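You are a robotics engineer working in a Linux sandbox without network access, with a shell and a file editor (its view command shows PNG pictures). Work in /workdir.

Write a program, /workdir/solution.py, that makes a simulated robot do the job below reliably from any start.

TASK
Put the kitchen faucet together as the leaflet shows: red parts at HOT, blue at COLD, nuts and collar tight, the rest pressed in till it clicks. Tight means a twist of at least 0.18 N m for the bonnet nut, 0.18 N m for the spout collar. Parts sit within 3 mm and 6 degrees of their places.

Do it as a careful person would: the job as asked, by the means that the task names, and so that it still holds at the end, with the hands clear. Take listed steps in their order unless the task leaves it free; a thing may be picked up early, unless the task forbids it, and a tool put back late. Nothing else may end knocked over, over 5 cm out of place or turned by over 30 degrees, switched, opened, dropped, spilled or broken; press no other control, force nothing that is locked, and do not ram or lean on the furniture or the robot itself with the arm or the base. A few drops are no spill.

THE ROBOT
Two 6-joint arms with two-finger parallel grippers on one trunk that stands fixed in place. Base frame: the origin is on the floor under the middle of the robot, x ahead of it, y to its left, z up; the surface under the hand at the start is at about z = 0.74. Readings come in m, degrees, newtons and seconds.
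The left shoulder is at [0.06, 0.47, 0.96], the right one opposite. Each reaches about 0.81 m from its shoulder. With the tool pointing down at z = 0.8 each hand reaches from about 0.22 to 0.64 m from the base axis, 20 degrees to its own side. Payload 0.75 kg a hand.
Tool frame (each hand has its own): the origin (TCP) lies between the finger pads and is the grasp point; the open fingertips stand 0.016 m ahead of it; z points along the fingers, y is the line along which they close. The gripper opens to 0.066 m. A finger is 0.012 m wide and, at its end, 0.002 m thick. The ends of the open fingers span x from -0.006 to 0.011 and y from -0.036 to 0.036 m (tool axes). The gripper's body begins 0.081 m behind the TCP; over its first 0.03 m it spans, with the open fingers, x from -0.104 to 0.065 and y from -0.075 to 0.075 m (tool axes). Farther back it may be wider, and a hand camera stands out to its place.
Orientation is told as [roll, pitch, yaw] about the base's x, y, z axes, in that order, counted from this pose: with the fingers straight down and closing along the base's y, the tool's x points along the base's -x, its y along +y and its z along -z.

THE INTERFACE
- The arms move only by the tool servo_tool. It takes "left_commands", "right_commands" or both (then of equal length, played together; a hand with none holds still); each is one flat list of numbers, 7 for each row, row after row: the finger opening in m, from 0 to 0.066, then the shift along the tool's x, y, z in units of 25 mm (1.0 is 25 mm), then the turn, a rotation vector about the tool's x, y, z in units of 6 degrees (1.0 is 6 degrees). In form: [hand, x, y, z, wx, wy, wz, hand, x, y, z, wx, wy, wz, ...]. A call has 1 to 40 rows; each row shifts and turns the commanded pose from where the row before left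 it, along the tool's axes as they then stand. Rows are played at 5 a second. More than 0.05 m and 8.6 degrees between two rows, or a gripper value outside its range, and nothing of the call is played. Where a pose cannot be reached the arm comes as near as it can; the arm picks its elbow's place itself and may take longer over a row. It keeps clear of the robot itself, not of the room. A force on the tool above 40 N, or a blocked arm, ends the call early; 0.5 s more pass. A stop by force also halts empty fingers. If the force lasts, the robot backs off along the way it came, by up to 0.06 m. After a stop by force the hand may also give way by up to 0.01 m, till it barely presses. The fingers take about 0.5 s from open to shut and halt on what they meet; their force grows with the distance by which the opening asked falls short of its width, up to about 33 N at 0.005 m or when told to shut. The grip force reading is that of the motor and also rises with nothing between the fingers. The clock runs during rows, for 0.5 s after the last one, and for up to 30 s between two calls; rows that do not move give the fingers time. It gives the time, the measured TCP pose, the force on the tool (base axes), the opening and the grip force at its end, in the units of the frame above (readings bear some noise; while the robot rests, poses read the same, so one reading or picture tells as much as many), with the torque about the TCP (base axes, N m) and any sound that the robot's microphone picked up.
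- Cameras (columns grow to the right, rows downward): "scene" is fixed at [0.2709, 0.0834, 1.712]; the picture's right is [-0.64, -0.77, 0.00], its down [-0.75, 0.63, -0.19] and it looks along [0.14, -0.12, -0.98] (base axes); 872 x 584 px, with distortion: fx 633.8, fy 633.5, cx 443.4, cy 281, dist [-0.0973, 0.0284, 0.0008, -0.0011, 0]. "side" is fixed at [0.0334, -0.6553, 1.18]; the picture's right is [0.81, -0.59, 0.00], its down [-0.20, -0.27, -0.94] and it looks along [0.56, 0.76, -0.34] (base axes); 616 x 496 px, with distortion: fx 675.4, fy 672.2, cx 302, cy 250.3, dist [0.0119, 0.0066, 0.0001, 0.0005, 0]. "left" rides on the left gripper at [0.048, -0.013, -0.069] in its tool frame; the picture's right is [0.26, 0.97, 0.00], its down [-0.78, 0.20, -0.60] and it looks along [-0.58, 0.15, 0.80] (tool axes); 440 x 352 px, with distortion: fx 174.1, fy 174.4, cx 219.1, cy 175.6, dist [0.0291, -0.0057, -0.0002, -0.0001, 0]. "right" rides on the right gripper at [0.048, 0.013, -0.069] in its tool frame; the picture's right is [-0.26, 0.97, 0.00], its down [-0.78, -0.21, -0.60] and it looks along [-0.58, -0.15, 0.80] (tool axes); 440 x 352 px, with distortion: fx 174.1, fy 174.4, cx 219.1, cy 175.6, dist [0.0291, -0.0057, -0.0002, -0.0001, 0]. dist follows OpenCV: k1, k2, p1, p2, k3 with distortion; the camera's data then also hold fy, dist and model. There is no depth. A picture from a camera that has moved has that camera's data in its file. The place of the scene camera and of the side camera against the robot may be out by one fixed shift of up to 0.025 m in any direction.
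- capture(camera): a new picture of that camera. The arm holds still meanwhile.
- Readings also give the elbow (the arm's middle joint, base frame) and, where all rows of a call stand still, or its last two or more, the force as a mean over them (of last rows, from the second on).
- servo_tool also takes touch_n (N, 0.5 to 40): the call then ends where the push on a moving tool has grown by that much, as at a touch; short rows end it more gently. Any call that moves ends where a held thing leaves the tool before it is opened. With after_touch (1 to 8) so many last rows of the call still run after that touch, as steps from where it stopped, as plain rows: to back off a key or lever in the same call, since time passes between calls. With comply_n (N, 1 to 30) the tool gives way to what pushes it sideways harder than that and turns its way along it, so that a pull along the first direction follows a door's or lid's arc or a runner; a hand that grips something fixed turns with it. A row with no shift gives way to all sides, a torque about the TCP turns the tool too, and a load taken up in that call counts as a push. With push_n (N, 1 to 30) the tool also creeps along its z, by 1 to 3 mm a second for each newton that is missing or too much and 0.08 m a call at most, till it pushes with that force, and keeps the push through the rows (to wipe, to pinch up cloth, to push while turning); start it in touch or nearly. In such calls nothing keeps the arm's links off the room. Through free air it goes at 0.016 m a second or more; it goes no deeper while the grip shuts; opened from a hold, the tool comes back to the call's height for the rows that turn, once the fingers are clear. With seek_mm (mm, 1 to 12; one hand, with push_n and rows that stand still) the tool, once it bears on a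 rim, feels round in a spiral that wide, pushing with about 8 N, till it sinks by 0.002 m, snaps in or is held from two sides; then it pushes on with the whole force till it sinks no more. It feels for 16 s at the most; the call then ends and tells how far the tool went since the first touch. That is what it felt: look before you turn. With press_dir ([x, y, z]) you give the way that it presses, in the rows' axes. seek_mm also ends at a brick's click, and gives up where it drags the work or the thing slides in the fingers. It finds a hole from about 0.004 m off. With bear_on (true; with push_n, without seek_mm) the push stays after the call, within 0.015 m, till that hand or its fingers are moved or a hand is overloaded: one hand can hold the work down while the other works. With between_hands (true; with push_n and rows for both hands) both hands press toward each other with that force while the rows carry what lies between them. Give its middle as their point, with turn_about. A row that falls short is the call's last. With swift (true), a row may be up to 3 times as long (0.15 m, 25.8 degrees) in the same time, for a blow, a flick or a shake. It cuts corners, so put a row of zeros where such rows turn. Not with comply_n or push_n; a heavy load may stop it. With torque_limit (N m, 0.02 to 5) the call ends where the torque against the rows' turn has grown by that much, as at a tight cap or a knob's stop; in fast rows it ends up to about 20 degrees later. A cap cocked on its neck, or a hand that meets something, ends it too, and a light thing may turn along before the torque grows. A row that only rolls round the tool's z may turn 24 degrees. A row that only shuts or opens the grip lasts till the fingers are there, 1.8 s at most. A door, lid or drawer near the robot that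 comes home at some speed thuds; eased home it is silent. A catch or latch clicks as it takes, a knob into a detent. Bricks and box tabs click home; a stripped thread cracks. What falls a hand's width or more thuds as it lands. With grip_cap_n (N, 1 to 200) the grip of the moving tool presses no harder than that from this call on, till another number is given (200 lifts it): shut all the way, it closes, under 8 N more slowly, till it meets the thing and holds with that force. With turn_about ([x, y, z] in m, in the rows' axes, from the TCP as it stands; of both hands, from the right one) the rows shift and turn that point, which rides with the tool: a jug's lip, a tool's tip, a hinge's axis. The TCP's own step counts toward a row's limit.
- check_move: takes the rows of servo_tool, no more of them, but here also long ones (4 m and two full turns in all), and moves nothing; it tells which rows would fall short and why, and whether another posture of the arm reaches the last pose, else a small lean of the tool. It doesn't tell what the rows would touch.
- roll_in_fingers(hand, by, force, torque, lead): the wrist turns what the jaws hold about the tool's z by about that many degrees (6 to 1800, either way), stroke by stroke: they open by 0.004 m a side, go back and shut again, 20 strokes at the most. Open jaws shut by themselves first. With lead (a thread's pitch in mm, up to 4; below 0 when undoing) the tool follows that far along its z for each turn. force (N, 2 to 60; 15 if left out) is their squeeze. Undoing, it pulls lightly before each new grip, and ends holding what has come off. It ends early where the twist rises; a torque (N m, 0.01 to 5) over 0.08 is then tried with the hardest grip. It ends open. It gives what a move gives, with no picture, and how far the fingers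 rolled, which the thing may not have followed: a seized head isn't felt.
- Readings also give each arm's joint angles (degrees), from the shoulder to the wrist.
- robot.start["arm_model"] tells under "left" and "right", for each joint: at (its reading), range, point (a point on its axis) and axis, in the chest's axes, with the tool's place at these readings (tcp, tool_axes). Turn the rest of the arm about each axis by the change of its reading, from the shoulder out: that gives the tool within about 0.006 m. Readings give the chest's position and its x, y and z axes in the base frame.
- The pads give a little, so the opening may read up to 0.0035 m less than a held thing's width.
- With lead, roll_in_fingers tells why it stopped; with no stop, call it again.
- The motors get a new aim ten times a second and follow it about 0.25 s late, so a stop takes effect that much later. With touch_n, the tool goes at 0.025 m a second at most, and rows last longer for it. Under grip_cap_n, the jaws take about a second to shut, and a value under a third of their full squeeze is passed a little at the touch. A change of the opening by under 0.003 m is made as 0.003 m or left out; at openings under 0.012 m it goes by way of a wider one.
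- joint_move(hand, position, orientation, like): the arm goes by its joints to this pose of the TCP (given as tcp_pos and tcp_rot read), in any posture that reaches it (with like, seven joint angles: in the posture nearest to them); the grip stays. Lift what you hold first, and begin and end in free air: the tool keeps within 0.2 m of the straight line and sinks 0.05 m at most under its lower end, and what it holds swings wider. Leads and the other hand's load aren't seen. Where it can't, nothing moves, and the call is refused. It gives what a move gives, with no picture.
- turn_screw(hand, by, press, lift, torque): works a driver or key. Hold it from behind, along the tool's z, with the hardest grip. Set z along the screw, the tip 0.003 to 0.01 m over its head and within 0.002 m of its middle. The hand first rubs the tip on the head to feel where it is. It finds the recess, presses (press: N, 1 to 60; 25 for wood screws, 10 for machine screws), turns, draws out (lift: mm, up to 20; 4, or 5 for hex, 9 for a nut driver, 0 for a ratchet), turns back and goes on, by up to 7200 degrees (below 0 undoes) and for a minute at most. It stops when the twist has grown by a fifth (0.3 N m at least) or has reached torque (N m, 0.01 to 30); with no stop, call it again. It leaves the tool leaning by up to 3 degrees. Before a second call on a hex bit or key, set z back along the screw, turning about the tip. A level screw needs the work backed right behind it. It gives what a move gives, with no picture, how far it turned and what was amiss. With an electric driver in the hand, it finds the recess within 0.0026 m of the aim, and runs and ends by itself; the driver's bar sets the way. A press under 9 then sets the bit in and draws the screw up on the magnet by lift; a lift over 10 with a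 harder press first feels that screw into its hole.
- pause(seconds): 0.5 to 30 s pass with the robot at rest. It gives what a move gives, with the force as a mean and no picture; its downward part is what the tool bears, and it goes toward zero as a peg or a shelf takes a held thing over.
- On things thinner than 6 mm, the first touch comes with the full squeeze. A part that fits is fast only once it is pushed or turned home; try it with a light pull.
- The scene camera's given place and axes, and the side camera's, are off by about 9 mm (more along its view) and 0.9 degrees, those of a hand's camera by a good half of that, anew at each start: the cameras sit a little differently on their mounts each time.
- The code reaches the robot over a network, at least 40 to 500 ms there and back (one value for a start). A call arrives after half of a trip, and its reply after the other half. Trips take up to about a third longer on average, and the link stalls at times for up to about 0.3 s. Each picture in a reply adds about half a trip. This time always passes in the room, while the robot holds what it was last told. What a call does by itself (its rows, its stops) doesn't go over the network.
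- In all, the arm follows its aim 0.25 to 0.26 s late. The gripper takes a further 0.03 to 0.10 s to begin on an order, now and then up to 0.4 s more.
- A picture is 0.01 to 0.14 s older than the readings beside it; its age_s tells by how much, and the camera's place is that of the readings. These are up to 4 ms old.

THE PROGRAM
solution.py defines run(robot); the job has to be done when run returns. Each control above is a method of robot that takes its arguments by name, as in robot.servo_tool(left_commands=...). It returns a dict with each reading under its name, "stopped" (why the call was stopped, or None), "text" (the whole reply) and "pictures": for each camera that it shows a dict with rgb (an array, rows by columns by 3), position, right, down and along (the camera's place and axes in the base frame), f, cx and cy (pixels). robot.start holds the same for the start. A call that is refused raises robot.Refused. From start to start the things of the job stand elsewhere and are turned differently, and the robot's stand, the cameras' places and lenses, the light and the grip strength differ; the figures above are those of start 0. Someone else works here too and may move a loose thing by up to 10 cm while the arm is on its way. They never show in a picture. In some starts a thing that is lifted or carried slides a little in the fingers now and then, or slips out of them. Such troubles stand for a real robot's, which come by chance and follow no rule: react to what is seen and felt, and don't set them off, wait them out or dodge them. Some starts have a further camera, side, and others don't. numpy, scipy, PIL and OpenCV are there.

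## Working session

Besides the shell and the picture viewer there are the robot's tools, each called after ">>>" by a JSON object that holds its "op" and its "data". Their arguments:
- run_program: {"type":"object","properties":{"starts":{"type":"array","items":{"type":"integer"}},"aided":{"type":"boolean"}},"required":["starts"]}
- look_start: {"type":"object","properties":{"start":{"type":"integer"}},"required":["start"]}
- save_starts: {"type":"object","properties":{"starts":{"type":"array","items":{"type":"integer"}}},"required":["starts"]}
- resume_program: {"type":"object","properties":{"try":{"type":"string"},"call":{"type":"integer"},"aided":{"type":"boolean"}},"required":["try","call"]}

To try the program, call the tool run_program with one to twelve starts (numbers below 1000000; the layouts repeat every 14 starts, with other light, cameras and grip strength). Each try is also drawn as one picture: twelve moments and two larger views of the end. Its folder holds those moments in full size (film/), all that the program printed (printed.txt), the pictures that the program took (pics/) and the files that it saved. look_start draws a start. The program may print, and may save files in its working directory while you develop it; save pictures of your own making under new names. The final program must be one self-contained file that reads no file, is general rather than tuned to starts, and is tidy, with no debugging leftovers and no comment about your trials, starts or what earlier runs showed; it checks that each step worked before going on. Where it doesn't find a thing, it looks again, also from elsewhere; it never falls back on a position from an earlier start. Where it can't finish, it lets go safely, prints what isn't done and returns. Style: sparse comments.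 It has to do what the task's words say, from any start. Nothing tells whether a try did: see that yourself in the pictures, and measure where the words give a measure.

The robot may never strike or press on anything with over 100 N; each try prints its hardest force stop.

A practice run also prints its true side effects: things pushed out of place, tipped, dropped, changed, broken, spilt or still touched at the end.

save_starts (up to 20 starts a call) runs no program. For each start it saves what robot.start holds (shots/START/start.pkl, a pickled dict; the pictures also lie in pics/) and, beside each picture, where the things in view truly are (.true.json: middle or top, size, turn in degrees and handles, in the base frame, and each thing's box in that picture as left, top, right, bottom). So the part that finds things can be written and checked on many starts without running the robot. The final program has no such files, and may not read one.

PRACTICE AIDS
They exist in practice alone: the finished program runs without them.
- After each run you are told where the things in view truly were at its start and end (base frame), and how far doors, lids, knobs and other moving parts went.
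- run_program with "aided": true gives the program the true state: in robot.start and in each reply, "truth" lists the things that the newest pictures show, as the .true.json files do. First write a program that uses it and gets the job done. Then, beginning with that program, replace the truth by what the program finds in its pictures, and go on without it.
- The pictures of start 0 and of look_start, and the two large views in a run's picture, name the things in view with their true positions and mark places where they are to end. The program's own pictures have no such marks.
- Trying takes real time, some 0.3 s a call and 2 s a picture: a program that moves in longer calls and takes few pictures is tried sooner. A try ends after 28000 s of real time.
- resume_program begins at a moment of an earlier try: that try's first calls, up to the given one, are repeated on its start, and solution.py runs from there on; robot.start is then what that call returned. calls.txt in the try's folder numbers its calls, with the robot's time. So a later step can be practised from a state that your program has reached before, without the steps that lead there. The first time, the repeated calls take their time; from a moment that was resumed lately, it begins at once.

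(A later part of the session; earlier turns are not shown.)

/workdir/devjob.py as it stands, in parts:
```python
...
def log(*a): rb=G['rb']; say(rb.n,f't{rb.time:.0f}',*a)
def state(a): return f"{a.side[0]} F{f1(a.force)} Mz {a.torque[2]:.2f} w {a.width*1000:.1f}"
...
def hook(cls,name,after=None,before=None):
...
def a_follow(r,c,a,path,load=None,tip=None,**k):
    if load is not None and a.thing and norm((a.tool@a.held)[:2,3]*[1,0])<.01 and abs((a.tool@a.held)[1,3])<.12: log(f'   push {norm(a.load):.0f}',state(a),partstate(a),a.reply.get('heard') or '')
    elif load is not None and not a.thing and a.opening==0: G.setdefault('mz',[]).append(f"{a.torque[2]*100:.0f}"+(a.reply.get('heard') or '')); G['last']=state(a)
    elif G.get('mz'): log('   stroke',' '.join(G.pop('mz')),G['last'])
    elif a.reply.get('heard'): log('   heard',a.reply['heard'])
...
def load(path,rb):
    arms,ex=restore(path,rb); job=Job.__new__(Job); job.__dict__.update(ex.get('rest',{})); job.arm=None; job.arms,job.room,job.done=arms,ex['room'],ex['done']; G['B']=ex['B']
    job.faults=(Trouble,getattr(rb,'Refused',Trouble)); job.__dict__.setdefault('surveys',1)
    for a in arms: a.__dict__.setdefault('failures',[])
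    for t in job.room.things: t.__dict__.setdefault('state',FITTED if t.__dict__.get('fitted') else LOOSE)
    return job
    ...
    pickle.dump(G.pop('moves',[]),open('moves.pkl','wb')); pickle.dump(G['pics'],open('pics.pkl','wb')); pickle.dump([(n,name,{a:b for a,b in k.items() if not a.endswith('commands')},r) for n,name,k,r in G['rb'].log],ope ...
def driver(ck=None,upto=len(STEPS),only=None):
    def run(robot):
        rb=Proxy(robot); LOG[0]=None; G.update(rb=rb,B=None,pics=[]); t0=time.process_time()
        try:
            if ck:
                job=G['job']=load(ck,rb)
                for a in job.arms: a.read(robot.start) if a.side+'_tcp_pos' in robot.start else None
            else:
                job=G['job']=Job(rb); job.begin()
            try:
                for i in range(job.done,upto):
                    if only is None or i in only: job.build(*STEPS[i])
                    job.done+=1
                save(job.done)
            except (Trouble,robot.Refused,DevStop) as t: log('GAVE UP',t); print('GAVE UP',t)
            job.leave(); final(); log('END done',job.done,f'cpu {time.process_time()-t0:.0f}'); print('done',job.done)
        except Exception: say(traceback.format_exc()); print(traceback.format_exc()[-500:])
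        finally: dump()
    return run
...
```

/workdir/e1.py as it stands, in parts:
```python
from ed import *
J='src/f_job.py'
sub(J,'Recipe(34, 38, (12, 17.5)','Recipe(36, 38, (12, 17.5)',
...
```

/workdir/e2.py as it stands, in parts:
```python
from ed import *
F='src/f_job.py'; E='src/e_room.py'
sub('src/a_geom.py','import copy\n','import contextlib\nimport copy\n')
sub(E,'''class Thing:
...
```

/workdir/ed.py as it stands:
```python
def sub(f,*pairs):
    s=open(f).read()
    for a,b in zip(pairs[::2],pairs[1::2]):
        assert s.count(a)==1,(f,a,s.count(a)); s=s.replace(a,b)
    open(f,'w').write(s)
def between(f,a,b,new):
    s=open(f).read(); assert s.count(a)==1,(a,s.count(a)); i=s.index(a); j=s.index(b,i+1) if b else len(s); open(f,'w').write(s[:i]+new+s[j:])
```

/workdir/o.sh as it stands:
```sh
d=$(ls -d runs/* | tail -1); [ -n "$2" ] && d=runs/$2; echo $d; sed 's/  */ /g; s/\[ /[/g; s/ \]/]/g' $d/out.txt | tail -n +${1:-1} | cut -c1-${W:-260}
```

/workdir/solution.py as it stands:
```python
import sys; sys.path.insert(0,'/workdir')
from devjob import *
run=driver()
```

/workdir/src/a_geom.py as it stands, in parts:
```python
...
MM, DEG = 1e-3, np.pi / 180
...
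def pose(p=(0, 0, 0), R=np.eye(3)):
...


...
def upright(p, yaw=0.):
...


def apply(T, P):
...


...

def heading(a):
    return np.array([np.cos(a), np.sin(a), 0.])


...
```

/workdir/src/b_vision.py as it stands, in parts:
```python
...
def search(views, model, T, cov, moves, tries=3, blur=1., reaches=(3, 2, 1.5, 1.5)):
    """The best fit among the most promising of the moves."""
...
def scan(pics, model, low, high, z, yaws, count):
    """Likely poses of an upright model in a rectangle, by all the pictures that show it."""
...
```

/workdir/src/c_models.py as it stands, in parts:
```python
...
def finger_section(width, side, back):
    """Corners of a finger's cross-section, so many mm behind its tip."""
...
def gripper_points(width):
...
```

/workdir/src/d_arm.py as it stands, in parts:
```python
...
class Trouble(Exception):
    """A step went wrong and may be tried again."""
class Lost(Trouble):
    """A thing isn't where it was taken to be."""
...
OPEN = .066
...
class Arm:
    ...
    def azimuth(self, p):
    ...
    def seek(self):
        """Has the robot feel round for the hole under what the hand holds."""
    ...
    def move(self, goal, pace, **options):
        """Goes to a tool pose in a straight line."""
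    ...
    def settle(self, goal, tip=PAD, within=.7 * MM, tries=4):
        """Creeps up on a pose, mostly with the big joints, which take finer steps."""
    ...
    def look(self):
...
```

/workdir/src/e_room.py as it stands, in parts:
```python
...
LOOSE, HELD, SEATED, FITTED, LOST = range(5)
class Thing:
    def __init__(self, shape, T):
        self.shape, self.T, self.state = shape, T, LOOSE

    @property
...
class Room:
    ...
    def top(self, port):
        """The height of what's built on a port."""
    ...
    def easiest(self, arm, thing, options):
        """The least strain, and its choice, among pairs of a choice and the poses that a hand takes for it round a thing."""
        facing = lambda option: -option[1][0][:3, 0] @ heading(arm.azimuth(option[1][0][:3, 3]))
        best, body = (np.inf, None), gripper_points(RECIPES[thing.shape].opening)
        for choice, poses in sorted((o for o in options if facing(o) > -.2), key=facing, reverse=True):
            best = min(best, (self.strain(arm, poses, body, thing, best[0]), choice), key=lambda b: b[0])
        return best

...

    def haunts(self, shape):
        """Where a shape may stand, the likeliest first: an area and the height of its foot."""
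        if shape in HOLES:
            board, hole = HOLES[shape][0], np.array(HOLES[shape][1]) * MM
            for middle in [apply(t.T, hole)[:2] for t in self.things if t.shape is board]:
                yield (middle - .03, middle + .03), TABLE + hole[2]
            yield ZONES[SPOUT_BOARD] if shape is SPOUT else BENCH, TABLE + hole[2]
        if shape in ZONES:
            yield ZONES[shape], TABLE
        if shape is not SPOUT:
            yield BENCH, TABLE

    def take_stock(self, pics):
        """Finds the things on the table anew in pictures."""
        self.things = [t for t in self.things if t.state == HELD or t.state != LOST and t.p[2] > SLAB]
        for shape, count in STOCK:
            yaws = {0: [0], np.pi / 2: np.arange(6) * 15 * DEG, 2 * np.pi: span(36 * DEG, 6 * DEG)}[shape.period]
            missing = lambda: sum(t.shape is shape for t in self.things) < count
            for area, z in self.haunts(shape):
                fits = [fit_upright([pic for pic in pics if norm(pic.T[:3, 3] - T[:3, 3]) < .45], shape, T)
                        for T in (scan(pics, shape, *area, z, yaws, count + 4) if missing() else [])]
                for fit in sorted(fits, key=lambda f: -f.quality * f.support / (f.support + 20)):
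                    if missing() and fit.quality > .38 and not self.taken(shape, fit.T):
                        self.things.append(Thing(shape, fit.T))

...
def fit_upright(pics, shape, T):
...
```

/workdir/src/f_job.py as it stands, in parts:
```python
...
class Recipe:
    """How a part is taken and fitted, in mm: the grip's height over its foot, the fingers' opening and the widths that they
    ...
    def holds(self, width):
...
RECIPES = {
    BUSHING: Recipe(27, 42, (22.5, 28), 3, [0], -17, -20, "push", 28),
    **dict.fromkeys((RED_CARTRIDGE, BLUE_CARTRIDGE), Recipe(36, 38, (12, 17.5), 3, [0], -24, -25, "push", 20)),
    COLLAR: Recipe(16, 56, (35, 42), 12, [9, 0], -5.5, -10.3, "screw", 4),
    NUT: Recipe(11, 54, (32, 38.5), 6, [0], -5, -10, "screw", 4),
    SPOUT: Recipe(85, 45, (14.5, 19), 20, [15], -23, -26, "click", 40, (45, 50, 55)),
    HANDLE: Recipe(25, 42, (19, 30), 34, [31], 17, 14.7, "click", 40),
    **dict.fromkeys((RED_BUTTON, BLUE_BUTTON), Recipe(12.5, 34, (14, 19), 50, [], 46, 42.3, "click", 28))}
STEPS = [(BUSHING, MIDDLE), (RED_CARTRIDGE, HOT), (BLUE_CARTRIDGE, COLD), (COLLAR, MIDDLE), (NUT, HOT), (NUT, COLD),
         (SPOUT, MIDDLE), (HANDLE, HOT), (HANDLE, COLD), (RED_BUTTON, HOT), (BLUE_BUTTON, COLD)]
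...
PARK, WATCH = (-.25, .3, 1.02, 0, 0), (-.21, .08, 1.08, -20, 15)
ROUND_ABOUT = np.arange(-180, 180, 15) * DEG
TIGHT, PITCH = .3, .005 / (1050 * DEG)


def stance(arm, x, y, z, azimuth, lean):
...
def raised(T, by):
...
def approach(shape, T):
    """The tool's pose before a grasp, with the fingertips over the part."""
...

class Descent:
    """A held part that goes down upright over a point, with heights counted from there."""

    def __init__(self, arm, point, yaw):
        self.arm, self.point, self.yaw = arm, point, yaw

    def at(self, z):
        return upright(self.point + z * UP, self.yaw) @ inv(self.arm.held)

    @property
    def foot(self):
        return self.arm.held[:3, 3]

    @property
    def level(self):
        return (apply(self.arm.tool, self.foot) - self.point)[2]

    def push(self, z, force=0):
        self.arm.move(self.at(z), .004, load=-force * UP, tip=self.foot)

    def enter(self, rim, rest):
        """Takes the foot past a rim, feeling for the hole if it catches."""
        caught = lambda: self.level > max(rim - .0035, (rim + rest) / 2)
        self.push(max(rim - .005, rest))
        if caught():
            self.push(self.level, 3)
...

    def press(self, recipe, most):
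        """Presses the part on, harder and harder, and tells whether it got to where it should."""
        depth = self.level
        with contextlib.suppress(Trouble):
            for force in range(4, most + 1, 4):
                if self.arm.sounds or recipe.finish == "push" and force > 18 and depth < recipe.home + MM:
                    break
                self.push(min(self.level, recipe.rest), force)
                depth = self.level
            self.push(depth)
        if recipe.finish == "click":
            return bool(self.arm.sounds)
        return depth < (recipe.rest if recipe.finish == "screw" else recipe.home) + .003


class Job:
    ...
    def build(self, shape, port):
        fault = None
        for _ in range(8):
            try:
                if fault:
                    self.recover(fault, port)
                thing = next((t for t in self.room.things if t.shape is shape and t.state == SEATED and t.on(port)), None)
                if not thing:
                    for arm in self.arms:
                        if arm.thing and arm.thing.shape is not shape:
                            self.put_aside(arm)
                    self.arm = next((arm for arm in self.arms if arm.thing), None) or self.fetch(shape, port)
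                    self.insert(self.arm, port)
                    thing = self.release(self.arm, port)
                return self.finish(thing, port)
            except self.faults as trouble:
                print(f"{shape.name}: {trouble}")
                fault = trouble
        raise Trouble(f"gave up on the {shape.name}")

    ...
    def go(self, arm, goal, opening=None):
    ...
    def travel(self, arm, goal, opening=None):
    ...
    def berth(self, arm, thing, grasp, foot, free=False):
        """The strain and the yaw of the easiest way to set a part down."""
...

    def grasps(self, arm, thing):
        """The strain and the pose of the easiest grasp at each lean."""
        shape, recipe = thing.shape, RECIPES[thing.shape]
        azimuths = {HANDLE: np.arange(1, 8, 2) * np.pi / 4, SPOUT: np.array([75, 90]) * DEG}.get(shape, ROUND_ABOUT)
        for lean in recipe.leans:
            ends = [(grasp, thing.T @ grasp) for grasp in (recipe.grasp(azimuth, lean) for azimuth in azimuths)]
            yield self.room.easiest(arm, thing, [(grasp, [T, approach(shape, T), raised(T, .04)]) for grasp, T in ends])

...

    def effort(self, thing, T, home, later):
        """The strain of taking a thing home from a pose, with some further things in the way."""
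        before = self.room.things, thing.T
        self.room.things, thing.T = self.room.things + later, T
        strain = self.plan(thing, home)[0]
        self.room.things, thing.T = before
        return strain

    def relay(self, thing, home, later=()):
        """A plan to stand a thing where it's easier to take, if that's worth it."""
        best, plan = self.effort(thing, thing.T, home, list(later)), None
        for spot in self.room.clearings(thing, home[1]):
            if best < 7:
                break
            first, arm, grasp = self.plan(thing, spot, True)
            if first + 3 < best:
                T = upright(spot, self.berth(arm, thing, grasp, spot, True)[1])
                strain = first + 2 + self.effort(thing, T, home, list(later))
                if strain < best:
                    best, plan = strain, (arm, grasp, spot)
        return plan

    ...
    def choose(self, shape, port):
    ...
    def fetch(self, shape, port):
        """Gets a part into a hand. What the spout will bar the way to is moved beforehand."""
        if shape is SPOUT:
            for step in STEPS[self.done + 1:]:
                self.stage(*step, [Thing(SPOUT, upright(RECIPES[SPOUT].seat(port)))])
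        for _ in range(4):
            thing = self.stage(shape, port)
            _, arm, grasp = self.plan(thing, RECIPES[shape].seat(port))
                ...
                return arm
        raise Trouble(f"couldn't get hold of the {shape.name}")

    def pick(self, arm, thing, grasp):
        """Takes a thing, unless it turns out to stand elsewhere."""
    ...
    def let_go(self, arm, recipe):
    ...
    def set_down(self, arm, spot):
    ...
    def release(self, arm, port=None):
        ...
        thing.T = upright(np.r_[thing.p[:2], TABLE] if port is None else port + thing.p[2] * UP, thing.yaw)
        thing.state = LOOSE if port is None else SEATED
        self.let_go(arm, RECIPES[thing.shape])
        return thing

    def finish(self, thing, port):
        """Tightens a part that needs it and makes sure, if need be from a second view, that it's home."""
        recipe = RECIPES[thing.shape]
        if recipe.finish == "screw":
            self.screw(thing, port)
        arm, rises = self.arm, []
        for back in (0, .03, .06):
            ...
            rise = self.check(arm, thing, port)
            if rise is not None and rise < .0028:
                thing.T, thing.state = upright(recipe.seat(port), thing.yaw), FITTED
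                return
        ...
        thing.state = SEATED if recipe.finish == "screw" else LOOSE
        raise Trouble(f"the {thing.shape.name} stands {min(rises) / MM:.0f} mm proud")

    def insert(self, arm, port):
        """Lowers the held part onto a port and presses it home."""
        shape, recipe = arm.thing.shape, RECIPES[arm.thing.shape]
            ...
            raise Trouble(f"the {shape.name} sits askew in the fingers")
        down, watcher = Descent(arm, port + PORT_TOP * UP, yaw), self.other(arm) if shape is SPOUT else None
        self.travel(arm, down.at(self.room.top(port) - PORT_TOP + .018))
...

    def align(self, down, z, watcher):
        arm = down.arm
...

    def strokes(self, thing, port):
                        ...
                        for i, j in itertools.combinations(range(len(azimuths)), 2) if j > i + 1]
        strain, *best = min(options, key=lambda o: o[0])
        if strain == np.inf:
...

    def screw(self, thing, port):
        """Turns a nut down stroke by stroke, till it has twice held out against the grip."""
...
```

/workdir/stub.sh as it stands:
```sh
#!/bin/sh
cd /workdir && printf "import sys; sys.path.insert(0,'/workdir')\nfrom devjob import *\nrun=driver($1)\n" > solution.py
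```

```bash
cd /workdir; cp -r src old/src_032; cat > e3.py <<'E'
from ed import *
F,E,D='src/f_job.py','src/e_room.py','src/d_arm.py'
sub(F,'Recipe(12.5, 34,','Recipe(13.3, 34,')
between(F,'class Descent:','    def push(self, z','''class Descent:
    """A held part that goes down upright over a point, with heights counted from there."""

    def __init__(self, arm, point, yaw):
        self.arm, self.T = arm, upright(point, yaw)

    def at(self, z):
        return raised(self.T, z) @ inv(self.arm.held)

    @property
    def foot(self):
        return self.arm.held[:3, 3]

    @property
    def level(self):
        return apply(self.arm.tool, self.foot)[2] - self.T[2, 3]

''')
sub(F,'''    def press(self, recipe, most):
''','''    def nestle(self):
        """Feels for a shallow hole, and goes on from the pose in which the part found it."""
        self.arm.seek()
        self.T = raised(self.arm.tool @ self.arm.held, -self.level)

    def press(self, recipe, most):
''')
between(F,'''        down, watcher = Descent(arm, port''','    def align(','''        mouth, watcher = port + PORT_TOP * UP, self.other(arm) if shape is SPOUT else None
        self.travel(arm, Descent(arm, mouth, yaw).at(self.room.top(port) - PORT_TOP + .018))
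        if watcher:
            self.go(watcher, stance(watcher, *WATCH), OPEN)
        for attempt in range(4):
            down = Descent(arm, mouth, yaw)
            self.align(down, recipe.hover, watcher)
            arm.sounds.clear()
            if all(down.enter(rim, recipe.rest) for rim in recipe.rims):
                down.push(recipe.rest)
                if watcher:
                    self.align(down, recipe.rest, watcher)
                if not len(recipe.rims) and not down.press(recipe, 8):
                    down.nestle()
                home = down.press(recipe, recipe.force)
                if home or not recipe.holds(arm.width) or attempt and down.level < recipe.rest + MM:
                    return home
            down.push(down.level)
            down.push(recipe.hover + .003)
        raise Trouble(f"the {shape.name} won't go in")

    def tamp(self, thing, port):
        """Presses a seated part home with the fingertips, which stand as they did when they let it go."""
        arm, recipe = self.arm, RECIPES[thing.shape]
        up, tips = arm.held[:3, 2], finger_section(0, 1, 0) * [1, 0, 1]
        arm.held = pose(tips[(tips @ up).argmin()] - thing.shape.height * up, arm.held[:3, :3])
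        down = Descent(arm, port + PORT_TOP * UP, thing.yaw)
        self.travel(arm, down.at(recipe.rest + .015), .008)
        self.look(arm)
        arm.move(down.at(recipe.rest + .004), .004)
        arm.settle(down.at(recipe.rest + .004), down.foot)
        arm.sounds.clear()
        home = down.press(recipe, 36)
        down.push(recipe.rest + .005)
        self.let_go(arm, recipe)
        return home

''')
sub(F,'"""Lowers the held part onto a port and presses it home."""','"""Seats the held part on a port, and tells whether it could also be pressed home."""')
sub(F,'''                    self.insert(self.arm, port)
                    thing = self.release(self.arm, port)
''','''                    home = self.insert(self.arm, port)
                    thing = self.release(self.arm, port)
                    thing.home = home
''')
sub(F,'''        """Tightens a part that needs it and makes sure, if need be from a second view, that it's home."""
        recipe = RECIPES[thing.shape]
        if recipe.finish == "screw":
            self.screw(thing, port)
''','''        """Tightens or presses a part that needs it and makes sure, if need be from a second view, that it's home."""
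        recipe = RECIPES[thing.shape]
        if recipe.finish == "screw":
            self.screw(thing, port)
        elif recipe.finish == "click" and not thing.home:
            thing.home = thing.shape is not SPOUT and self.tamp(thing, port)
''')
sub(F,'''            if rise is not None and rise < .0028:
''','''            if rise is not None and rise < .0028 and (thing.home or recipe.finish != "click"):
''')
sub(F,'''raise Trouble(f"the {thing.shape.name} stands {min(rises) / MM:.0f} mm proud")''','''raise Trouble(f"the {thing.shape.name} isn't home")''')
sub(F,'''        thing.state = LOOSE if port is None else SEATED
''','''        thing.state, thing.home = LOOSE if port is None else SEATED, False
''')
sub(E,'''        self.shape, self.T, self.state = shape, T, LOOSE
''','''        self.shape, self.T, self.state, self.home = shape, T, LOOSE, False
''')
# reversed leans
between(F,'    def grasps(self','    def effort(','''    def grasps(self, arm, thing, leans):
        """The strain and the pose of the easiest grasp at each lean. A lean below zero, with the hand rolled over, is a last resort."""
        shape, recipe = thing.shape, RECIPES[thing.shape]
        azimuths = {HANDLE: np.arange(1, 8, 2) * np.pi / 4, SPOUT: np.array([75, 90]) * DEG}.get(shape, ROUND_ABOUT)
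        for lean in leans:
            ends = [(grasp, thing.T @ grasp) for grasp in (recipe.grasp(azimuth, lean) for azimuth in azimuths)]
            strain, grasp = self.room.easiest(arm, thing, [(grasp, [T, approach(shape, T), raised(T, .04)]) for grasp, T in ends])
            yield strain + 4 * (lean < 0), arm, grasp

    def plan(self, thing, foot, free=False):
        """The strain, the arm and the grasp with which a thing is best taken to a port, or to a free place."""
        best, leans = (np.inf, None, None), np.r_[RECIPES[thing.shape].leans, [-30 * DEG, -40 * DEG] * free]
        for strain, arm, grasp in sorted((o for arm in self.arms for o in self.grasps(arm, thing, leans)), key=lambda o: o[0]):
            if strain < best[0]:
                best = min(best, (strain + self.berth(arm, thing, grasp, foot, free)[0], arm, grasp), key=lambda o: o[0])
        return best

''')
sub(E,'''        facing = lambda option: -option[1][0][:3, 0] @ heading(arm.azimuth(option[1][0][:3, 3]))
        best, body = (np.inf, None), gripper_points(RECIPES[thing.shape].opening)
        for choice, poses in sorted((o for o in options if facing(o) > -.2), key=facing, reverse=True):
            best = min(best, (self.strain(arm, poses, body, thing, best[0]), choice), key=lambda b: b[0])
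''','''        facing = lambda T: (T[:3, 2] - T[:3, 0] / 4) @ heading(arm.azimuth(T[:3, 3])) / norm(T[:2, 2] - T[:2, 0] / 4 + 1e-9)
        best, body = (np.inf, None), gripper_points(RECIPES[thing.shape].opening)
        for choice, poses in sorted((o for o in options if facing(o[1][0]) > -.25), key=lambda o: -facing(o[1][0])):
            best = min(best, (self.strain(arm, poses, body, thing, best[0]), choice), key=lambda b: b[0])
''')
sub(F,'''        raise Trouble(f"couldn't get hold of the {shape.name}")''','''        raise Lost(f"couldn't get hold of the {shape.name}")''')
between(E,'    def haunts(','    def take_stock(','''    def haunts(self, shape):
        """Where a shape is likely to stand, and where else it may: two lists of an area and the height of its foot."""
        likely, other = [(ZONES[shape], TABLE)] if shape in ZONES else [], [(BENCH, TABLE)] * (shape is not SPOUT)
        if shape in HOLES:
            board, hole = HOLES[shape][0], np.array(HOLES[shape][1]) * MM
            likely += [(apply(t.T, hole)[:2] + [[-.03], [.03]], TABLE + hole[2]) for t in self.things if t.shape is board]
            other.append((ZONES[SPOUT_BOARD] if shape is SPOUT else BENCH, TABLE + hole[2]))
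        return likely, other

''')
sub(E,'''            for area, z in self.haunts(shape):
                fits = [fit_upright([pic for pic in pics if norm(pic.T[:3, 3] - T[:3, 3]) < .45], shape, T)
                        for T in (scan(pics, shape, *area, z, yaws, count + 4) if missing() else [])]
''','''            for places in self.haunts(shape):
                fits = [fit_upright([pic for pic in pics if norm(pic.T[:3, 3] - T[:3, 3]) < .45], shape, T)
                        for area, z in places if missing() for T in scan(pics, shape, *area, z, yaws, count + 4)]
''')
E
python e3.py; cat lib.py | head -30; python t59.py h & python t59.py b > /tmp/b.txt; wait; cat /tmp/b.txt
```

```text
import glob as _g
for _f in sorted(_g.glob('/workdir/src/*.py')): exec(compile(open(_f).read(),_f,'exec'))
import pickle,sys,time
from mont import mont
np.set_printoptions(precision=2,suppress=True,linewidth=190)
S6=np.r_[[1000]*3,[1/DEG]*3]
def overlay(pic,L,s=2,gamma=.7,crop=None,mask=True):
    """L: list of (T model->camera, model, colour)"""
    im=cv2.resize((255*(np.clip(pic.rgb[...,::-1],0,255)/255.)**gamma).astype(np.uint8),None,fx=s,fy=s,interpolation=cv2.INTER_CUBIC)
    if mask:
        cs=cv2.findContours(cv2.resize(1-pic.free,None,fx=s,fy=s,interpolation=cv2.INTER_NEAREST),cv2.RETR_LIST,cv2.CHAIN_APPROX_SIMPLE)[0]; cv2.drawContours(im,cs,-1,(255,128,0),1)
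    for T,model,col in L:
        E=model(inv(T)[:3,3]); u,n,ok=pic.project(T,E)
        for p in u[ok]: cv2.circle(im,tuple(np.round(((p+.5)*s-.5)*16).astype(int).tolist()),12,col,-1,cv2.LINE_AA,4)
    if crop is not None: im=im[crop[1]*s:crop[3]*s,crop[0]*s:crop[2]*s]
    return im
      [ 0.09  0.06  0.03  0.   -0.03 -0.06 -0.09]
-0.080  X/ 8/ 9   X/10/10   X/15/14   X/18/16   X/16/16   X/10/11   X/ 9/ 8
-0.095  6/ 1/ 3   6/ 3/ 5  20/15/14  17/15/15   X/14/18   6/ 5/ 3   6/ 3/ 2
-0.110  0/ 1/ 3   7/ 1/ 3  10/ 9/ 8   X/11/11  11/ 8/19   8/ 2/ 1   0/ 3/ 1
-0.130  1/ 0/ 2   2/ 1/ 2   8/ 7/ 8  17/11/ 9   8/ 8/ 7   2/ 2/ 1   1/ 3/ 0
-0.150  1/ 0/ 1   2/ 1/ 1   2/ 4/ 8   8/ 6/ 7   3/ 8/ 4   2/ 2/ 1   1/ 1/ 0
-0.180  1/ 0/ 1   1/ 1/ 0   1/ 2/ 0   2/ 1/ 1   1/ 0/ 2   1/ 0/ 1   1/ 1/ 0
-0.210  0/ 0/ 0   1/ 0/ 0   1/ 0/ 0   0/ 1/ 0   0/ 0/ 0   1/ 0/ 0   0/ 0/ 0
-0.240  0/ 0/ 0   0/ 0/ 0   0/ 0/ 0   0/ 0/ 0   0/ 0/ 0   0/ 0/ 0   0/ 0/ 0
-0.270  1/ 0/ 0   1/ 0/ 0   1/ 0/ 0   1/ 0/ 0   1/ 1/ 0   1/ 1/ 1   1/ 1/ 1
66.67858076095581
      [ 0.09  0.06  0.03  0.   -0.03 -0.06 -0.09]
-0.080  2   2  11  10  11   2   2
-0.095  1   1   7   7   7   1   1
-0.110  0   1   7   9   7   1   0
-0.130  0   0   7   7   7   1   0
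-0.150  0   1   2   6   2   1   0
-0.180  0   0   0   0   0   0   0
-0.210  0   0   0   0   0   0   0
-0.240  0   0   0   0   0   0   0
-0.270  1   1   1   1   1   1   1
82.96254968643188
```

```bash
cd /workdir; sed -i 's|(T\[:3, 2\] - T\[:3, 0\] / 4) @ heading(arm.azimuth(T\[:3, 3\])) / norm(T\[:2, 2\] - T\[:2, 0\] / 4 + 1e-9)|np.cos(np.arctan2(*(T[:, 2] - .4 * T[:, 0])[1::-1]) - arm.azimuth(T[:3, 3]))|' src/e_room.py; grep -n "facing =" src/e_room.py
cat > t61.py <<'E'
from devjob import *
class R: pass
job=load('runs/032_start63/ck_7.pkl',R())
shape=HANDLE
for t in [t for t in job.room.things if t.state==LOOSE and isinstance(t.shape,Part)]: job.room.things.remove(t)
th=Thing(shape,upright([0,0,0])); job.room.things.append(th)
rec=RECIPES[shape]; body=gripper_points(rec.opening)
for x in (-.1,-.11,-.12):
  for y in (.02,0):
   for yaw in eval(sys.argv[1]):
    th.T=upright([x,y,TABLE],yaw*DEG); O=[]
    for arm in job.arms:
        for lean in np.arange(-55,61,5):
            for az in (45,135,225,315):
                T=th.T@rec.grasp(az*DEG,lean*DEG)
                s=job.room.strain(arm,[T,approach(shape,T),raised(T,.04)],body,th)
                if s<99: O.append((round(s,1),arm.side[0],lean,az))
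    print(x,y,yaw,' '.join(f'{a}{l}/{z}:{s}' for s,a,l,z in sorted(O)[:8]),flush=True)
E
python t61.py "(0,10)" & python t61.py "(80,)" > /tmp/b.txt; wait; cat /tmp/b.txt
```

```text
81:        facing = lambda T: np.cos(np.arctan2(*(T[:, 2] - .4 * T[:, 0])[1::-1]) - arm.azimuth(T[:3, 3]))
-0.1 0.02 0 r-35/225:8.9 r-30/225:11.2
-0.1 0.02 10 l-40/135:3.5 l-20/135:8.7 l-35/135:11.5 l-15/135:12.4 l-25/135:14.2
-0.1 0 0 r-25/225:9.1 l-25/135:9.2 r-30/225:12.2 l-30/135:14.6
-0.1 0 10 l-25/135:8.4 l-40/135:10.4 l-30/135:11.8
-0.11 0.02 0 r-30/225:11.8 l-30/135:12.1
-0.11 0.02 10 l-40/135:3.2 l-35/135:4.0 l-15/135:10.5 l-20/135:10.6 l-30/135:14.5
-0.11 0 0 r-20/225:9.3 r-25/225:12.4 l-25/135:12.6
-0.11 0 10 l-40/135:4.8 l-20/135:7.9 l-25/135:12.1
-0.12 0.02 0 l-30/135:4.6 r-25/225:8.7 l-25/225:9.2 l-20/225:12.9 r-30/225:12.9 r-20/225:13.6 l-25/135:13.9
-0.12 0.02 10 l-35/135:2.6 l-40/135:3.3 l-30/135:5.8 l-15/45:7.7 l-20/45:8.1 l-15/135:9.3 l-10/135:14.7
-0.12 0 0 l-35/135:6.9 r-35/225:8.7 r-20/225:9.3 l-20/135:9.6
-0.12 0 10 l-40/135:3.1 l-35/135:6.1 l-20/135:10.0 l-15/135:13.1 r-15/135:13.7
-0.1 0.02 80 r-30/135:10.7 l-30/135:11.0 r-35/135:11.1
-0.1 0 80 r-25/135:8.8 r-30/135:11.4 r-40/135:13.0
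-0.11 0.02 80 l-30/135:10.1 r-30/135:10.4 l-25/135:11.8 r-25/135:12.4
-0.11 0 80 r-40/135:5.7 r-20/135:8.8 r-25/135:11.9
-0.12 0.02 80 r-40/135:8.2 l-20/135:9.1 l-25/135:9.3 r-20/135:10.1 r-25/135:10.2
-0.12 0 80 r-40/135:3.1 r-35/135:6.7 r-20/135:8.7 l-20/135:9.1
```

```bash
cd /workdir; cat > e4.py <<'E'
from ed import *
F,E,D='src/f_job.py','src/e_room.py','src/d_arm.py'
between(F,'    def grasps(self','    def effort(','''    def grasp(self, arm, thing, lean):
        """The strain and the pose of the easiest grasp at a lean."""
        shape, recipe = thing.shape, RECIPES[thing.shape]
        azimuths = {HANDLE: np.arange(1, 8, 2) * np.pi / 4, SPOUT: np.array([75, 90]) * DEG}.get(shape, ROUND_ABOUT)
        ends = [(grasp, thing.T @ grasp) for grasp in (recipe.grasp(azimuth, lean) for azimuth in azimuths)]
        strain, grasp = self.room.easiest(arm, thing, [(grasp, [T, approach(shape, T), raised(T, .04)]) for grasp, T in ends])
        return strain + 4 * (lean < 0), arm, grasp

    def plan(self, thing, foot, free=False):
        """The strain, the arm and the grasp with which a thing is best taken to a port, or to a free place."""
        best = np.inf, None, None
        for leans in (RECIPES[thing.shape].leans, ROLLED_OVER)[:1 + free]:
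            options = [self.grasp(arm, thing, lean) for arm in self.arms for lean in leans if best[0] > 7]
            for strain, arm, grasp in sorted(options, key=first):
                if strain < best[0]:
                    best = min(best, (strain + self.berth(arm, thing, grasp, foot, free)[0], arm, grasp), key=first)
        return best

''')
sub(F,'''ROUND_ABOUT = np.arange(-180, 180, 15) * DEG
''','''ROUND_ABOUT = np.arange(-180, 180, 15) * DEG
ROLLED_OVER = np.array([-25, -30, -35, -40]) * DEG  # leans that reach under the spout
''')
sub(F,'''            first, arm, grasp = self.plan(thing, spot, True)
            if first + 3 < best:''','''            there, arm, grasp = self.plan(thing, spot, True)
            if there + 3 < best:''','strain = first + 2 +','strain = there + 2 +','min(options, key=lambda o: o[0])','min(options, key=first)')
sub(E,'key=lambda b: b[0])','key=first)')
sub('src/a_geom.py','''def heading(a):''','''def first(items):
    return items[0]


def heading(a):''')
E
python e4.py
cat >> devjob.py <<'E'

def shift(job,shape,spot,k=0):
    th=[t for t in job.room.things if t.shape is shape and t.state==LOOSE][k]; spot=np.array([*spot,TABLE])
    s,arm,grasp=job.plan(th,spot,True); log('DEV shift',shape.name,s)
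    if arm and job.pick(arm,th,grasp): job.set_down(arm,spot)
hook(Job,'tamp',lambda r,c,job,th,port:log('  tamped',r),lambda job,th,port:log(' TAMP'))
hook(Descent,'push',lambda r,c,d,z,force=0:None if d.arm.thing else log(f'   tamp {force}',state(d.arm),f'level {d.level*1000:.1f}',d.arm.sounds))
E
python - <<'E'
from ed import *
sub('/workdir/devjob.py','def driver(ck=None,upto=len(STEPS),only=None):','def driver(ck=None,upto=len(STEPS),only=None,prep=None):','''                    if only is None or i in only: job.build''','''                    if prep: prep(job,i)
                    if only is None or i in only: job.build''',"FITTED if t.__dict__.get('fitted') else LOOSE)","FITTED if t.__dict__.get('fitted') else LOOSE); t.__dict__.setdefault('home',False)",
"elif load is not None and not a.thing and a.opening==0","elif load is not None and not a.thing and a.opening==0")
E
cat > prep.py <<'E'
from devjob import *
def under(job,i):
    if i==7: shift(job,HANDLE,(-.105,.005),0)
    if i==9:
        shift(job,BLUE_BUTTON,(-.09,-.01))
        for b in (RED_BUTTON,BLUE_BUTTON): RECIPES[b].grip=.009
E
./stub.sh "ck='/workdir/runs/032_start74/ck_7.pkl',prep=__import__('prep').under"; grep STEP runs/032_start74/out.txt
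```

```text
39 t83 STEP 0 spout bushing cpu 20
77 t176 STEP 1 red cartridge cpu 38
121 t238 STEP 2 blue cartridge cpu 41
190 t346 STEP 3 spout collar cpu 52
354 t627 STEP 4 bonnet nut cpu 58
496 t881 STEP 5 bonnet nut cpu 63
638 t1141 STEP 6 spout cpu 69
755 t1322 STEP 7 cross handle cpu 87
786 t1373 STEP 8 cross handle cpu 90
817 t1422 STEP 9 red button cpu 92
842 t1462 STEP 10 blue button cpu 95
```

>>> {"op": "resume_program", "data": {"try": "032_start74", "call": 755, "aided": true}}

```text
start 74: the program ran to its end; ended at 1799 s after 240 calls; force stops 0; side effects: none; picture: runs/033_start74/film.png
truly, at the start (base frame, m): red valve cartridge middle [0.427, 0.263, 0.772], turned -92.0 degrees; blue valve cartridge middle [0.482, 0.261, 0.772], turned -92.0 degrees; spout bushing middle [0.4, -0.285, 0.778], turned -77.0 degrees; bonnet nut middle [0.355, 0.243, 0.749], turned -87.0 degrees; bonnet nut middle [0.275, 0.026, 0.749], turned -88.0 degrees; cross handle middle [0.384, -0.053, 0.756], turned -113.0 degrees; cross handle middle [0.319, -0.234, 0.756], turned -56.0 degrees; red index button middle [0.532, 0.259, 0.76], turned -92.0 degrees; blue index button middle [0.576, 0.257, 0.76], turned -92.0 degrees; spout collar middle [0.421, 0.155, 0.752], turned -89.0 degrees; gooseneck spout middle [0.485, -0.231, 0.852], turned -77.0 degrees; spout board middle [0.471, -0.253, 0.762], turned -77.0 degrees; cartridge board middle [0.499, 0.26, 0.749], turned -92.0 degrees
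truly, at the end (base frame, m): red valve cartridge middle [0.51, 0.102, 0.838], turned -108.0 degrees; blue valve cartridge middle [0.51, -0.101, 0.838], turned -148.0 degrees; spout bushing middle [0.51, 0.0, 0.829], turned -135.0 degrees; bonnet nut middle [0.51, 0.101, 0.834], turned -105.0 degrees; bonnet nut middle [0.51, -0.102, 0.834], turned -121.0 degrees; cross handle middle [0.51, 0.101, 0.866], turned -179.0 degrees; cross handle middle [0.51, -0.102, 0.866], turned -91.0 degrees; red index button middle [0.51, 0.101, 0.885], turned -121.0 degrees; blue index button middle [0.51, -0.102, 0.885], turned 120.0 degrees; spout collar middle [0.51, 0.0, 0.837], turned -135.0 degrees; gooseneck spout middle [0.455, 0.0, 0.918], turned -90.0 degrees; spout board middle [0.47, -0.255, 0.762], turned -77.0 degrees; cartridge board middle [0.492, 0.257, 0.749], turned -93.0 degrees
done 11
```

```bash
cd /workdir; W=150 sh o.sh 1 033_start74 | grep -v "push\|way " | cut -d' ' -f1,3- | head -120
```

```text
runs/033_start74
755 DEV shift cross handle inf
755 STEP 7 cross handle cpu 2
755 pick left cross handle [-166.4 51.3 740.0] az 30 lean 20 strain 1.5
758 locate reg[1.5 0.3 0.9] q 0.67 s 91 alt [2.0 2.1] d [1.6 2.0 1.2] | true-est [0.3 -0.7 0.0] yaw -14 tilt 0
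760 locate reg[0.0 0.2 0.1] q 0.60 s 80 alt [] d [-0.0 -0.0 0.6] | true-est [0.3 -0.7 0.1] yaw -14 tilt 0
762 locate reg[-0.0 0.3 0.0] q 0.55 s 72 alt [] d [0.5 -0.2 0.4] | true-est [-0.1 -1.1 0.1] yaw -14 tilt 0
764 grip l F[-3.0 3.6 3.7] Mz 0.04 w 27.7 29.7 
767 inspect reg[0.3 -0.3 -0.0] q 0.66 s 66 d [0.1 -0.2 -1.0 -0.4 -0.4 -1.2] w 27.7 foot[-168.6 -47.4 -56.5] tilt[-0.0 -0.5] yaw 78.7 | true-est 
769 inspect reg[-0.1 -0.1 0.4] q 0.61 s 61 d [-0.4 0.1 0.5 0.4 0.4 1.2] w 27.7 foot[-0.8 0.4 46.5] tilt[0.3 -0.5] yaw -1.4 | true-est [0.2 -1.2 
772 inspect reg[-0.4 -0.0 -0.0] q 0.60 s 59 d [0.1 -0.0 -0.0 0.5 -0.4 1.8] w 27.7 foot[-0.5 -0.4 33.4] tilt[-0.3 -0.1] yaw -2.0 | true-est [-0.1
777 inspect reg[0.3 -0.1 -0.1] q 0.59 s 58 d [0.5 -0.0 -0.7 -0.0 0.2 0.0] w 27.7 foot[-1.0 1.3 30.8] tilt[0.2 0.1] yaw -0.6 | true-est [1.4 -1.0
782 inspect reg[0.2 0.0 0.0] q 0.49 s 49 d [-0.5 0.1 0.6 0.1 -0.0 -0.1] w 27.7 foot[-0.8 -0.1 32.9] tilt[0.3 0.4] yaw -0.6 | true-est [0.2 -0.7 
793 CHECK cross handle reg- rise 0.9 q 0.62 yaw -1.3 | true-est [0.4 -0.8 0.3] yaw -89 tilt 0
793 STEP 8 cross handle cpu 5
793 pick right cross handle [-190.1 -234.4 740.1] az 78 lean 20 strain 1.5
796 locate reg[0.1 0.1 0.3] q 0.57 s 79 alt [] d [-0.7 -0.1 -3.3] | true-est [0.3 0.5 -0.1] yaw 34 tilt 0
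798 locate reg- q 0.56 s 72 alt [] d [-0.2 -0.0 1.0] | true-est [0.4 0.7 0.0] yaw 34 tilt 0
800 locate reg[-0.1 0.3 -0.1] q 0.60 s 79 alt [] d [0.3 0.5 -0.2] | true-est [0.4 0.0 0.1] yaw 34 tilt 0
802 grip r F[-2.8 -2.4 3.3] Mz -0.02 w 27.0 31.7 
805 inspect reg[-0.2 -0.2 -0.0] q 0.42 s 38 d [-0.6 0.1 -0.4 -0.1 -0.1 -0.1] w 25.5 foot[-191.6 -133.6 -57.2] tilt[0.5 0.0] yaw 30.6 | true-est 
807 inspect-SLID reg[1.6 -0.2 -0.9] q 0.54 s 53 d [-3.1 -0.1 5.5 0.1 -13.8 0.1] w 25.5 foot[3.7 8.7 45.4] tilt[-9.4 -10.0] yaw 0.4 | true-est [-
813 inspect-SLID reg[0.5 -0.1 -0.2] q 0.57 s 56 d [2.4 0.1 -3.8 -0.0 1.5 -1.2] w 25.5 foot[-2.0 -3.4 38.2] tilt[0.9 1.1] yaw 0.6 | true-est [0.5
815 inspect reg[-0.2 -0.1 -0.1] q 0.56 s 55 d [-0.0 -0.0 0.1 0.1 0.1 -0.3] w 25.5 foot[0.0 0.1 32.9] tilt[0.2 0.1] yaw 0.4 | true-est [0.5 0.3 0
819 SEEK r F[1.7 2.2 -1.3] Mz 0.02 w 25.5 foot[0.2 -0.2 18.4] tilt[-0.6 -1.5] yaw -0.5 []
828 CHECK cross handle reg[0.1 0.1 -0.2] rise 1.1 q 0.47 yaw -1.0 | true-est [0.6 -0.6 0.3] yaw -1 tilt 0
828 DEV shift blue button 11.822867092917544
828 pick right blue button [-220.9 -52.2 740.0] az -45 lean 30 strain 1.5
830 locate reg- q 0.95 s 38 alt [0.0 0.0] d [-0.1 0.1 -0.0] | true-est [1.5 -1.2 -0.0] yaw -16 tilt 0
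832 locate reg- q 0.73 s 29 alt [] d [0.0 0.3 -0.0] | true-est [1.3 -1.6 -0.0] yaw -16 tilt 0
835 locate reg- q 0.64 s 26 alt [] d [0.1 0.2 -0.0] | true-est [1.2 -1.7 -0.1] yaw -16 tilt 0
837 grip r F[-1.6 -1.9 2.9] Mz -0.02 w 17.9 30.0 
840 inspect reg- q 0.78 s 17 d [0.4 0.0 -0.7 -0.0 -0.0 -0.0] w 17.9 foot[-223.3 46.4 -54.5] tilt[0.2 0.5] | true-est [1.8 0.9 0.5] yaw -16 tilt 
840 set_down [-90.0 -10.0 740.0]
843 inspect reg[0.4 -0.9 -0.3] q 0.72 s 15 d [-0.3 0.1 0.7 0.0 0.0 0.0] w 17.5 foot[-87.9 -10.9 -62.7] tilt[-0.3 -0.3] | true-est [0.4 -1.3 -0.3
852 set down
852 STEP 9 red button cpu 16
852 pick left red button [21.4 258.1 753.0] az -15 lean 10 strain 7.6
856 locate reg- q 0.87 s 35 alt [0.0 0.0] d [-0.4 0.6 0.0] | true-est [0.2 0.1 0.1] yaw -2 tilt 0
859 locate reg- q 0.80 s 32 alt [] d [0.2 0.1 0.0] | true-est [0.0 -0.0 0.2] yaw -2 tilt 0
865 locate reg- q 0.81 s 32 alt [] d [-0.2 -0.1 0.0] | true-est [0.2 -0.9 0.2] yaw -2 tilt 0
869 grip l F[-1.2 2.4 7.9] Mz -0.02 w 17.1 32.2 
872 inspect reg- q 0.60 s 12 d [-0.1 -0.1 0.5 0.0 -0.0 -0.0] w 17.1 foot[17.1 151.5 -47.4] tilt[0.4 -0.1] | true-est [-0.8 -0.2 0.4] yaw -2 tilt
874 inspect reg[-0.2 -0.0 0.2] q 0.58 s 12 d [0.0 -0.0 0.0 0.0 -0.0 -0.0] w 17.1 foot[-3.0 -5.0 60.7] tilt[0.8 0.0] | true-est [0.4 -0.7 0.3] ya
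879 inspect reg[-0.1 -0.2 -0.1] q 0.55 s 11 d [-0.0 0.0 -0.1 -0.0 0.0 0.0] w 17.1 foot[-0.1 0.2 49.5] tilt[-0.1 -0.4] | true-est [0.5 -1.0 0.5] 
885 SEEK it sank and bears again, or is held from l F[10.1 -8.1 2.3] Mz 0.04 w 17.1 foot[0.2 0.2 41.8] tilt[-1.7 1.4] ['snap']
889 CHECK red button reg[0.1 -0.1 -0.0] rise -0.4 q 0.68 yaw -29.7 | true-est [0.4 -0.8 -0.3] yaw -31 tilt 0
889 STEP 10 blue button cpu 34
889 pick right blue button [-89.6 -9.1 740.0] az 165 lean 30 strain 3.6
892 locate reg[0.8 -0.6 0.5] q 0.85 s 34 alt [0.3 0.4] d [0.7 0.9 -0.0] | true-est [-0.0 0.0 -0.0] yaw 224 tilt 0
894 locate reg[-0.0 -0.4 -0.1] q 0.93 s 37 alt [] d [0.1 0.1 -0.0] | true-est [-0.0 0.2 -0.0] yaw 224 tilt 0
897 locate reg- q 0.83 s 33 alt [] d [0.0 0.2 -0.0] | true-est [-0.2 0.4 -0.1] yaw 224 tilt 0
899 grip r F[1.8 4.2 0.2] Mz -0.08 w 17.5 32.5 
902 inspect reg[-0.3 0.2 0.8] q 0.37 s 9 d [0.0 0.1 -0.1 0.0 0.0 0.0] w 17.5 foot[-90.5 -11.2 -56.4] tilt[0.2 -0.0] | true-est [-0.0 0.0 0.4] ya
902 set_down [-166.7 -95.8 740.0]
904 inspect reg[0.2 -0.0 -1.1] q 0.47 s 11 d [-0.2 0.1 0.7 0.0 -0.0 0.0] w 17.5 foot[-166.9 5.6 -65.0] tilt[-0.1 0.0] | true-est [0.4 -0.3 -0.0]
909 set down
909 pick right blue button [-167.3 -94.8 740.0] az 30 lean 10 strain 1.4
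911 locate reg[0.1 -0.1 0.2] q 0.90 s 36 alt [0.0 0.0] d [-0.2 -0.7 -0.0] | true-est [0.9 -0.3 -0.0] yaw 194 tilt 0
913 locate reg[0.1 -0.2 -0.1] q 0.92 s 37 alt [] d [-0.1 -0.2 -0.0] | true-est [0.8 -0.5 -0.1] yaw 194 tilt 0
915 locate reg[-0.1 0.1 0.1] q 0.77 s 31 alt [] d [0.5 0.1 -0.0] | true-est [1.3 -0.3 -0.2] yaw 194 tilt 0
917 grip r F[-1.9 -2.6 2.0] Mz 0.10 w 17.1 32.7 
920 inspect reg- q 0.80 s 16 d [-0.8 0.1 -0.3 -0.0 -0.0 0.0] w 17.1 foot[-166.4 10.0 -54.3] tilt[0.1 -0.2] | true-est [-0.0 0.3 -0.7] yaw 195 ti
922 inspect reg[0.6 -0.6 0.1] q 0.62 s 12 d [0.2 -0.0 -0.2 -0.0 -0.0 -0.0] w 17.1 foot[-0.9 0.7 63.1] tilt[0.2 0.0] | true-est [0.5 0.7 0.9] yaw
928 inspect reg[-0.1 -0.1 0.0] q 0.67 s 13 d [-0.1 0.0 0.3 0.0 0.0 0.0] w 17.1 foot[0.5 -0.0 49.7] tilt[0.1 -0.2] | true-est [0.1 0.5 1.3] yaw 2
934 SEEK r F[-1.2 -1.4 0.1] Mz 0.11 w 17.1 foot[0.7 -0.9 44.9] tilt[0.8 0.0] []
945 inspect reg[-0.1 0.0 -0.0] q 0.58 s 12 d [0.2 -0.0 -0.1 -0.0 -0.0 -0.0] w 17.1 foot[2.4 -2.8 52.2] tilt[0.8 0.1] | true-est [0.2 0.2 0.8] ya
951 inspect reg[0.0 -0.3 0.2] q 0.59 s 12 d [0.0 -0.0 -0.1 -0.0 -0.0 -0.0] w 17.1 foot[1.7 -0.7 49.4] tilt[-0.1 -0.2] | true-est [-0.1 0.1 0.6] 
956 inspect reg[-0.2 0.2 -0.1] q 0.39 s 9 d [1.4 -0.1 0.5 0.0 0.0 -0.0] w 17.1 foot[-1.6 -1.9 45.0] tilt[0.4 0.3] | true-est [1.2 1.3 1.0] yaw 2
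962 inspect reg[0.2 -0.1 -0.1] q 0.56 s 12 d [-1.3 0.1 -0.3 -0.0 -0.0 0.0] w 17.1 foot[1.9 0.2 50.5] tilt[-0.1 -0.0] | true-est [0.7 0.2 0.5] ya
972 SEEK r F[-3.4 -1.1 -2.7] Mz -0.04 w 17.1 foot[0.9 -0.2 44.4] tilt[0.2 0.5] []
982 TAMP
986 heard snap
986 tamp 4 r F[3.2 2.8 7.8] Mz -0.14 w 8.4 level 43.1 ['snap']
987 tamp 0 r F[5.0 4.0 9.0] Mz 0.06 w 8.4 level 43.0 ['snap']
988 tamp 0 r F[-0.7 0.1 -4.6] Mz 0.08 w 8.4 level 51.7 ['snap']
990 tamped True
991 CHECK blue button reg[0.3 0.2 -0.0] rise -0.6 q 0.65 yaw -150.9 | true-est [0.6 -0.6 -0.3] yaw 210 tilt 0
FINAL bushing | true-est [0.5 -0.2 0.0] yaw -45 tilt 0
FINAL cartridge | true-est [0.4 0.2 0.0] yaw -18 tilt 0
FINAL cartridge | true-est [0.6 0.4 0.0] yaw -58 tilt 0
FINAL collar | true-est [0.5 -0.2 0.3] yaw -45 tilt 0
FINAL nut | true-est [0.4 -0.8 0.0] yaw -15 tilt 0
FINAL nut | true-est [0.6 -0.6 0.0] yaw -31 tilt 0
FINAL | true-est [2.0 -0.2 0.0] yaw 0 tilt 0
FINAL handle | true-est [0.4 -0.8 0.3] yaw -89 tilt 0
FINAL handle | true-est [0.6 -0.6 0.3] yaw -1 tilt 0
FINAL button | true-est [0.4 -0.8 -0.3] yaw -31 tilt 0
FINAL button | true-est [0.6 -0.6 -0.3] yaw 210 tilt 0
995 END done 11 cpu 70
```

```bash
cd /workdir; cat >> prep.py <<'E'
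def under6(job,i):
    if i==6:
        shift(job,HANDLE,(-.105,.005),0)
        G['stage']=Job.stage; Job.stage=lambda job,shape,port,later=():job.choose(shape,port)
    if i==7: Job.stage=G['stage']
E
./stub.sh "ck='/workdir/runs/032_start65/ck_6.pkl',prep=__import__('prep').under6,upto=9"; grep "STEP 6" runs/032_start65/out.txt
python - <<'E'
import glob,re
for f in sorted(glob.glob('/workdir/runs/02[5-9]*/out.txt')+glob.glob('/workdir/runs/03[0-2]*/out.txt')):
    cur=None; out=[]
    for l in open(f):
        m=re.search(r'pick (\w+) (.*?) \[',l)
        if m: cur=m.group(2)
        m=re.search(r'inspect-SLID.* d \[(.*?)\]',l)
        if m and 'handle' not in cur: out.append(cur[-8:]+':'+','.join(m.group(1).split()[i] for i in (0,2,4)))
    if out: print(f.split('/')[-2][:3],f.split('/')[-2][-2:],' | '.join(out)[:200])
E
```

```text
696 t1170 STEP 6 spout cpu 81
026 28  bushing:-0.9,1.2,1.4
026 29  bushing:-0.9,2.6,0.9 | d button:0.3,-0.4,-4.2
026 31  bushing:-0.1,0.3,0.6 | d button:-0.7,1.9,-7.9 | d button:0.8,-4.9,-3.9 | d button:-0.5,0.8,3.9 | d button:1.1,-1.7,-7.6 | d button:-1.9,3.6,0.1 | d button:1.1,10.2,8.0 | d button:-4.1,-4.2,-19.9 | d 
026 35  bushing:-0.9,3.1,1.7
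026 37  bushing:-0.8,1.0,0.9
026 38  bushing:-1.7,4.2,0.5 |  bushing:0.6,-1.3,2.2 | spout:-2.7,-1.0,15.0 | spout:1.0,-2.3,16.2 | spout:-10.4,8.4,19.3
027 40 artridge:-0.3,1.1,2.3 | t collar:-0.1,-2.2,-1.3 | t collar:-0.6,2.2,3.9 | nnet nut:0.5,1.0,-2.8 | nnet nut:-0.3,0.6,-0.2
027 41 t collar:1.2,-2.9,-1.6 | t collar:-0.1,1.1,2.7 | spout:0.1,-0.4,1.5
027 43  bushing:-0.0,-0.3,1.9 | spout:6.2,-5.5,1.1 | spout:-1.7,8.9,1.0
027 44 t collar:-2.6,4.9,0.5 | t collar:-0.2,0.2,-3.3
027 45  bushing:-0.7,0.9,-2.0 |  bushing:0.2,0.4,4.4
027 47  bushing:-0.9,1.2,1.3
027 48  bushing:-1.0,1.5,1.4
027 49  bushing:0.0,1.7,0.4 | artridge:-0.1,0.2,5.4
027 50 artridge:-3.2,4.4,3.4 | artridge:1.6,-4.1,-1.6 | t collar:-0.3,-0.3,3.4
027 51  bushing:-1.3,1.8,0.9 | artridge:-2.0,0.8,2.3 | t collar:-0.2,-0.3,2.0 | spout:-0.1,-0.4,-0.1
028 44 t collar:-3.8,4.8,-2.8 | t collar:-3.2,-5.3,6.3 | t collar:4.8,0.6,2.4
029 52  bushing:-1.0,1.3,0.6
029 53  bushing:0.1,0.5,-0.9
029 54  bushing:-1.2,3.0,1.3 | e button:-4.1,-5.5,-0.0 | e button:-0.6,-4.3,0.0 | e button:4.3,-5.7,-0.0
029 55 spout:-0.8,-1.6,1.9
029 56 spout:-1.8,-0.6,0.5
029 57  bushing:0.0,1.0,2.4 | spout:-0.3,1.2,-0.2
029 58  bushing:-1.3,3.4,1.9
029 60  bushing:-1.1,3.1,1.5 | spout:5.0,5.5,0.0
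029 61  bushing:0.0,0.1,3.2 | artridge:-0.5,0.2,4.8 | t collar:3.9,-1.8,2.6
032 63  bushing:-1.2,3.0,1.0
032 64 spout:0.5,0.4,1.2 | e button:1.8,-3.0,-0.3
032 65  bushing:-0.4,4.2,2.1
032 67  bushing:0.1,1.0,2.5 | spout:5.0,4.4,-0.1
032 68  bushing:-0.3,0.6,-1.1 |  bushing:0.2,0.8,3.1 | e button:-2.8,-0.8,-0.2
032 70 nnet nut:0.3,-0.2,0.5
032 71  bushing:-1.3,2.1,0.6
032 72  bushing:-1.7,3.3,0.9 | spout:6.4,6.7,-0.1
032 73  bushing:-0.9,2.7,1.4
032 74  bushing:-1.8,4.2,1.8
```

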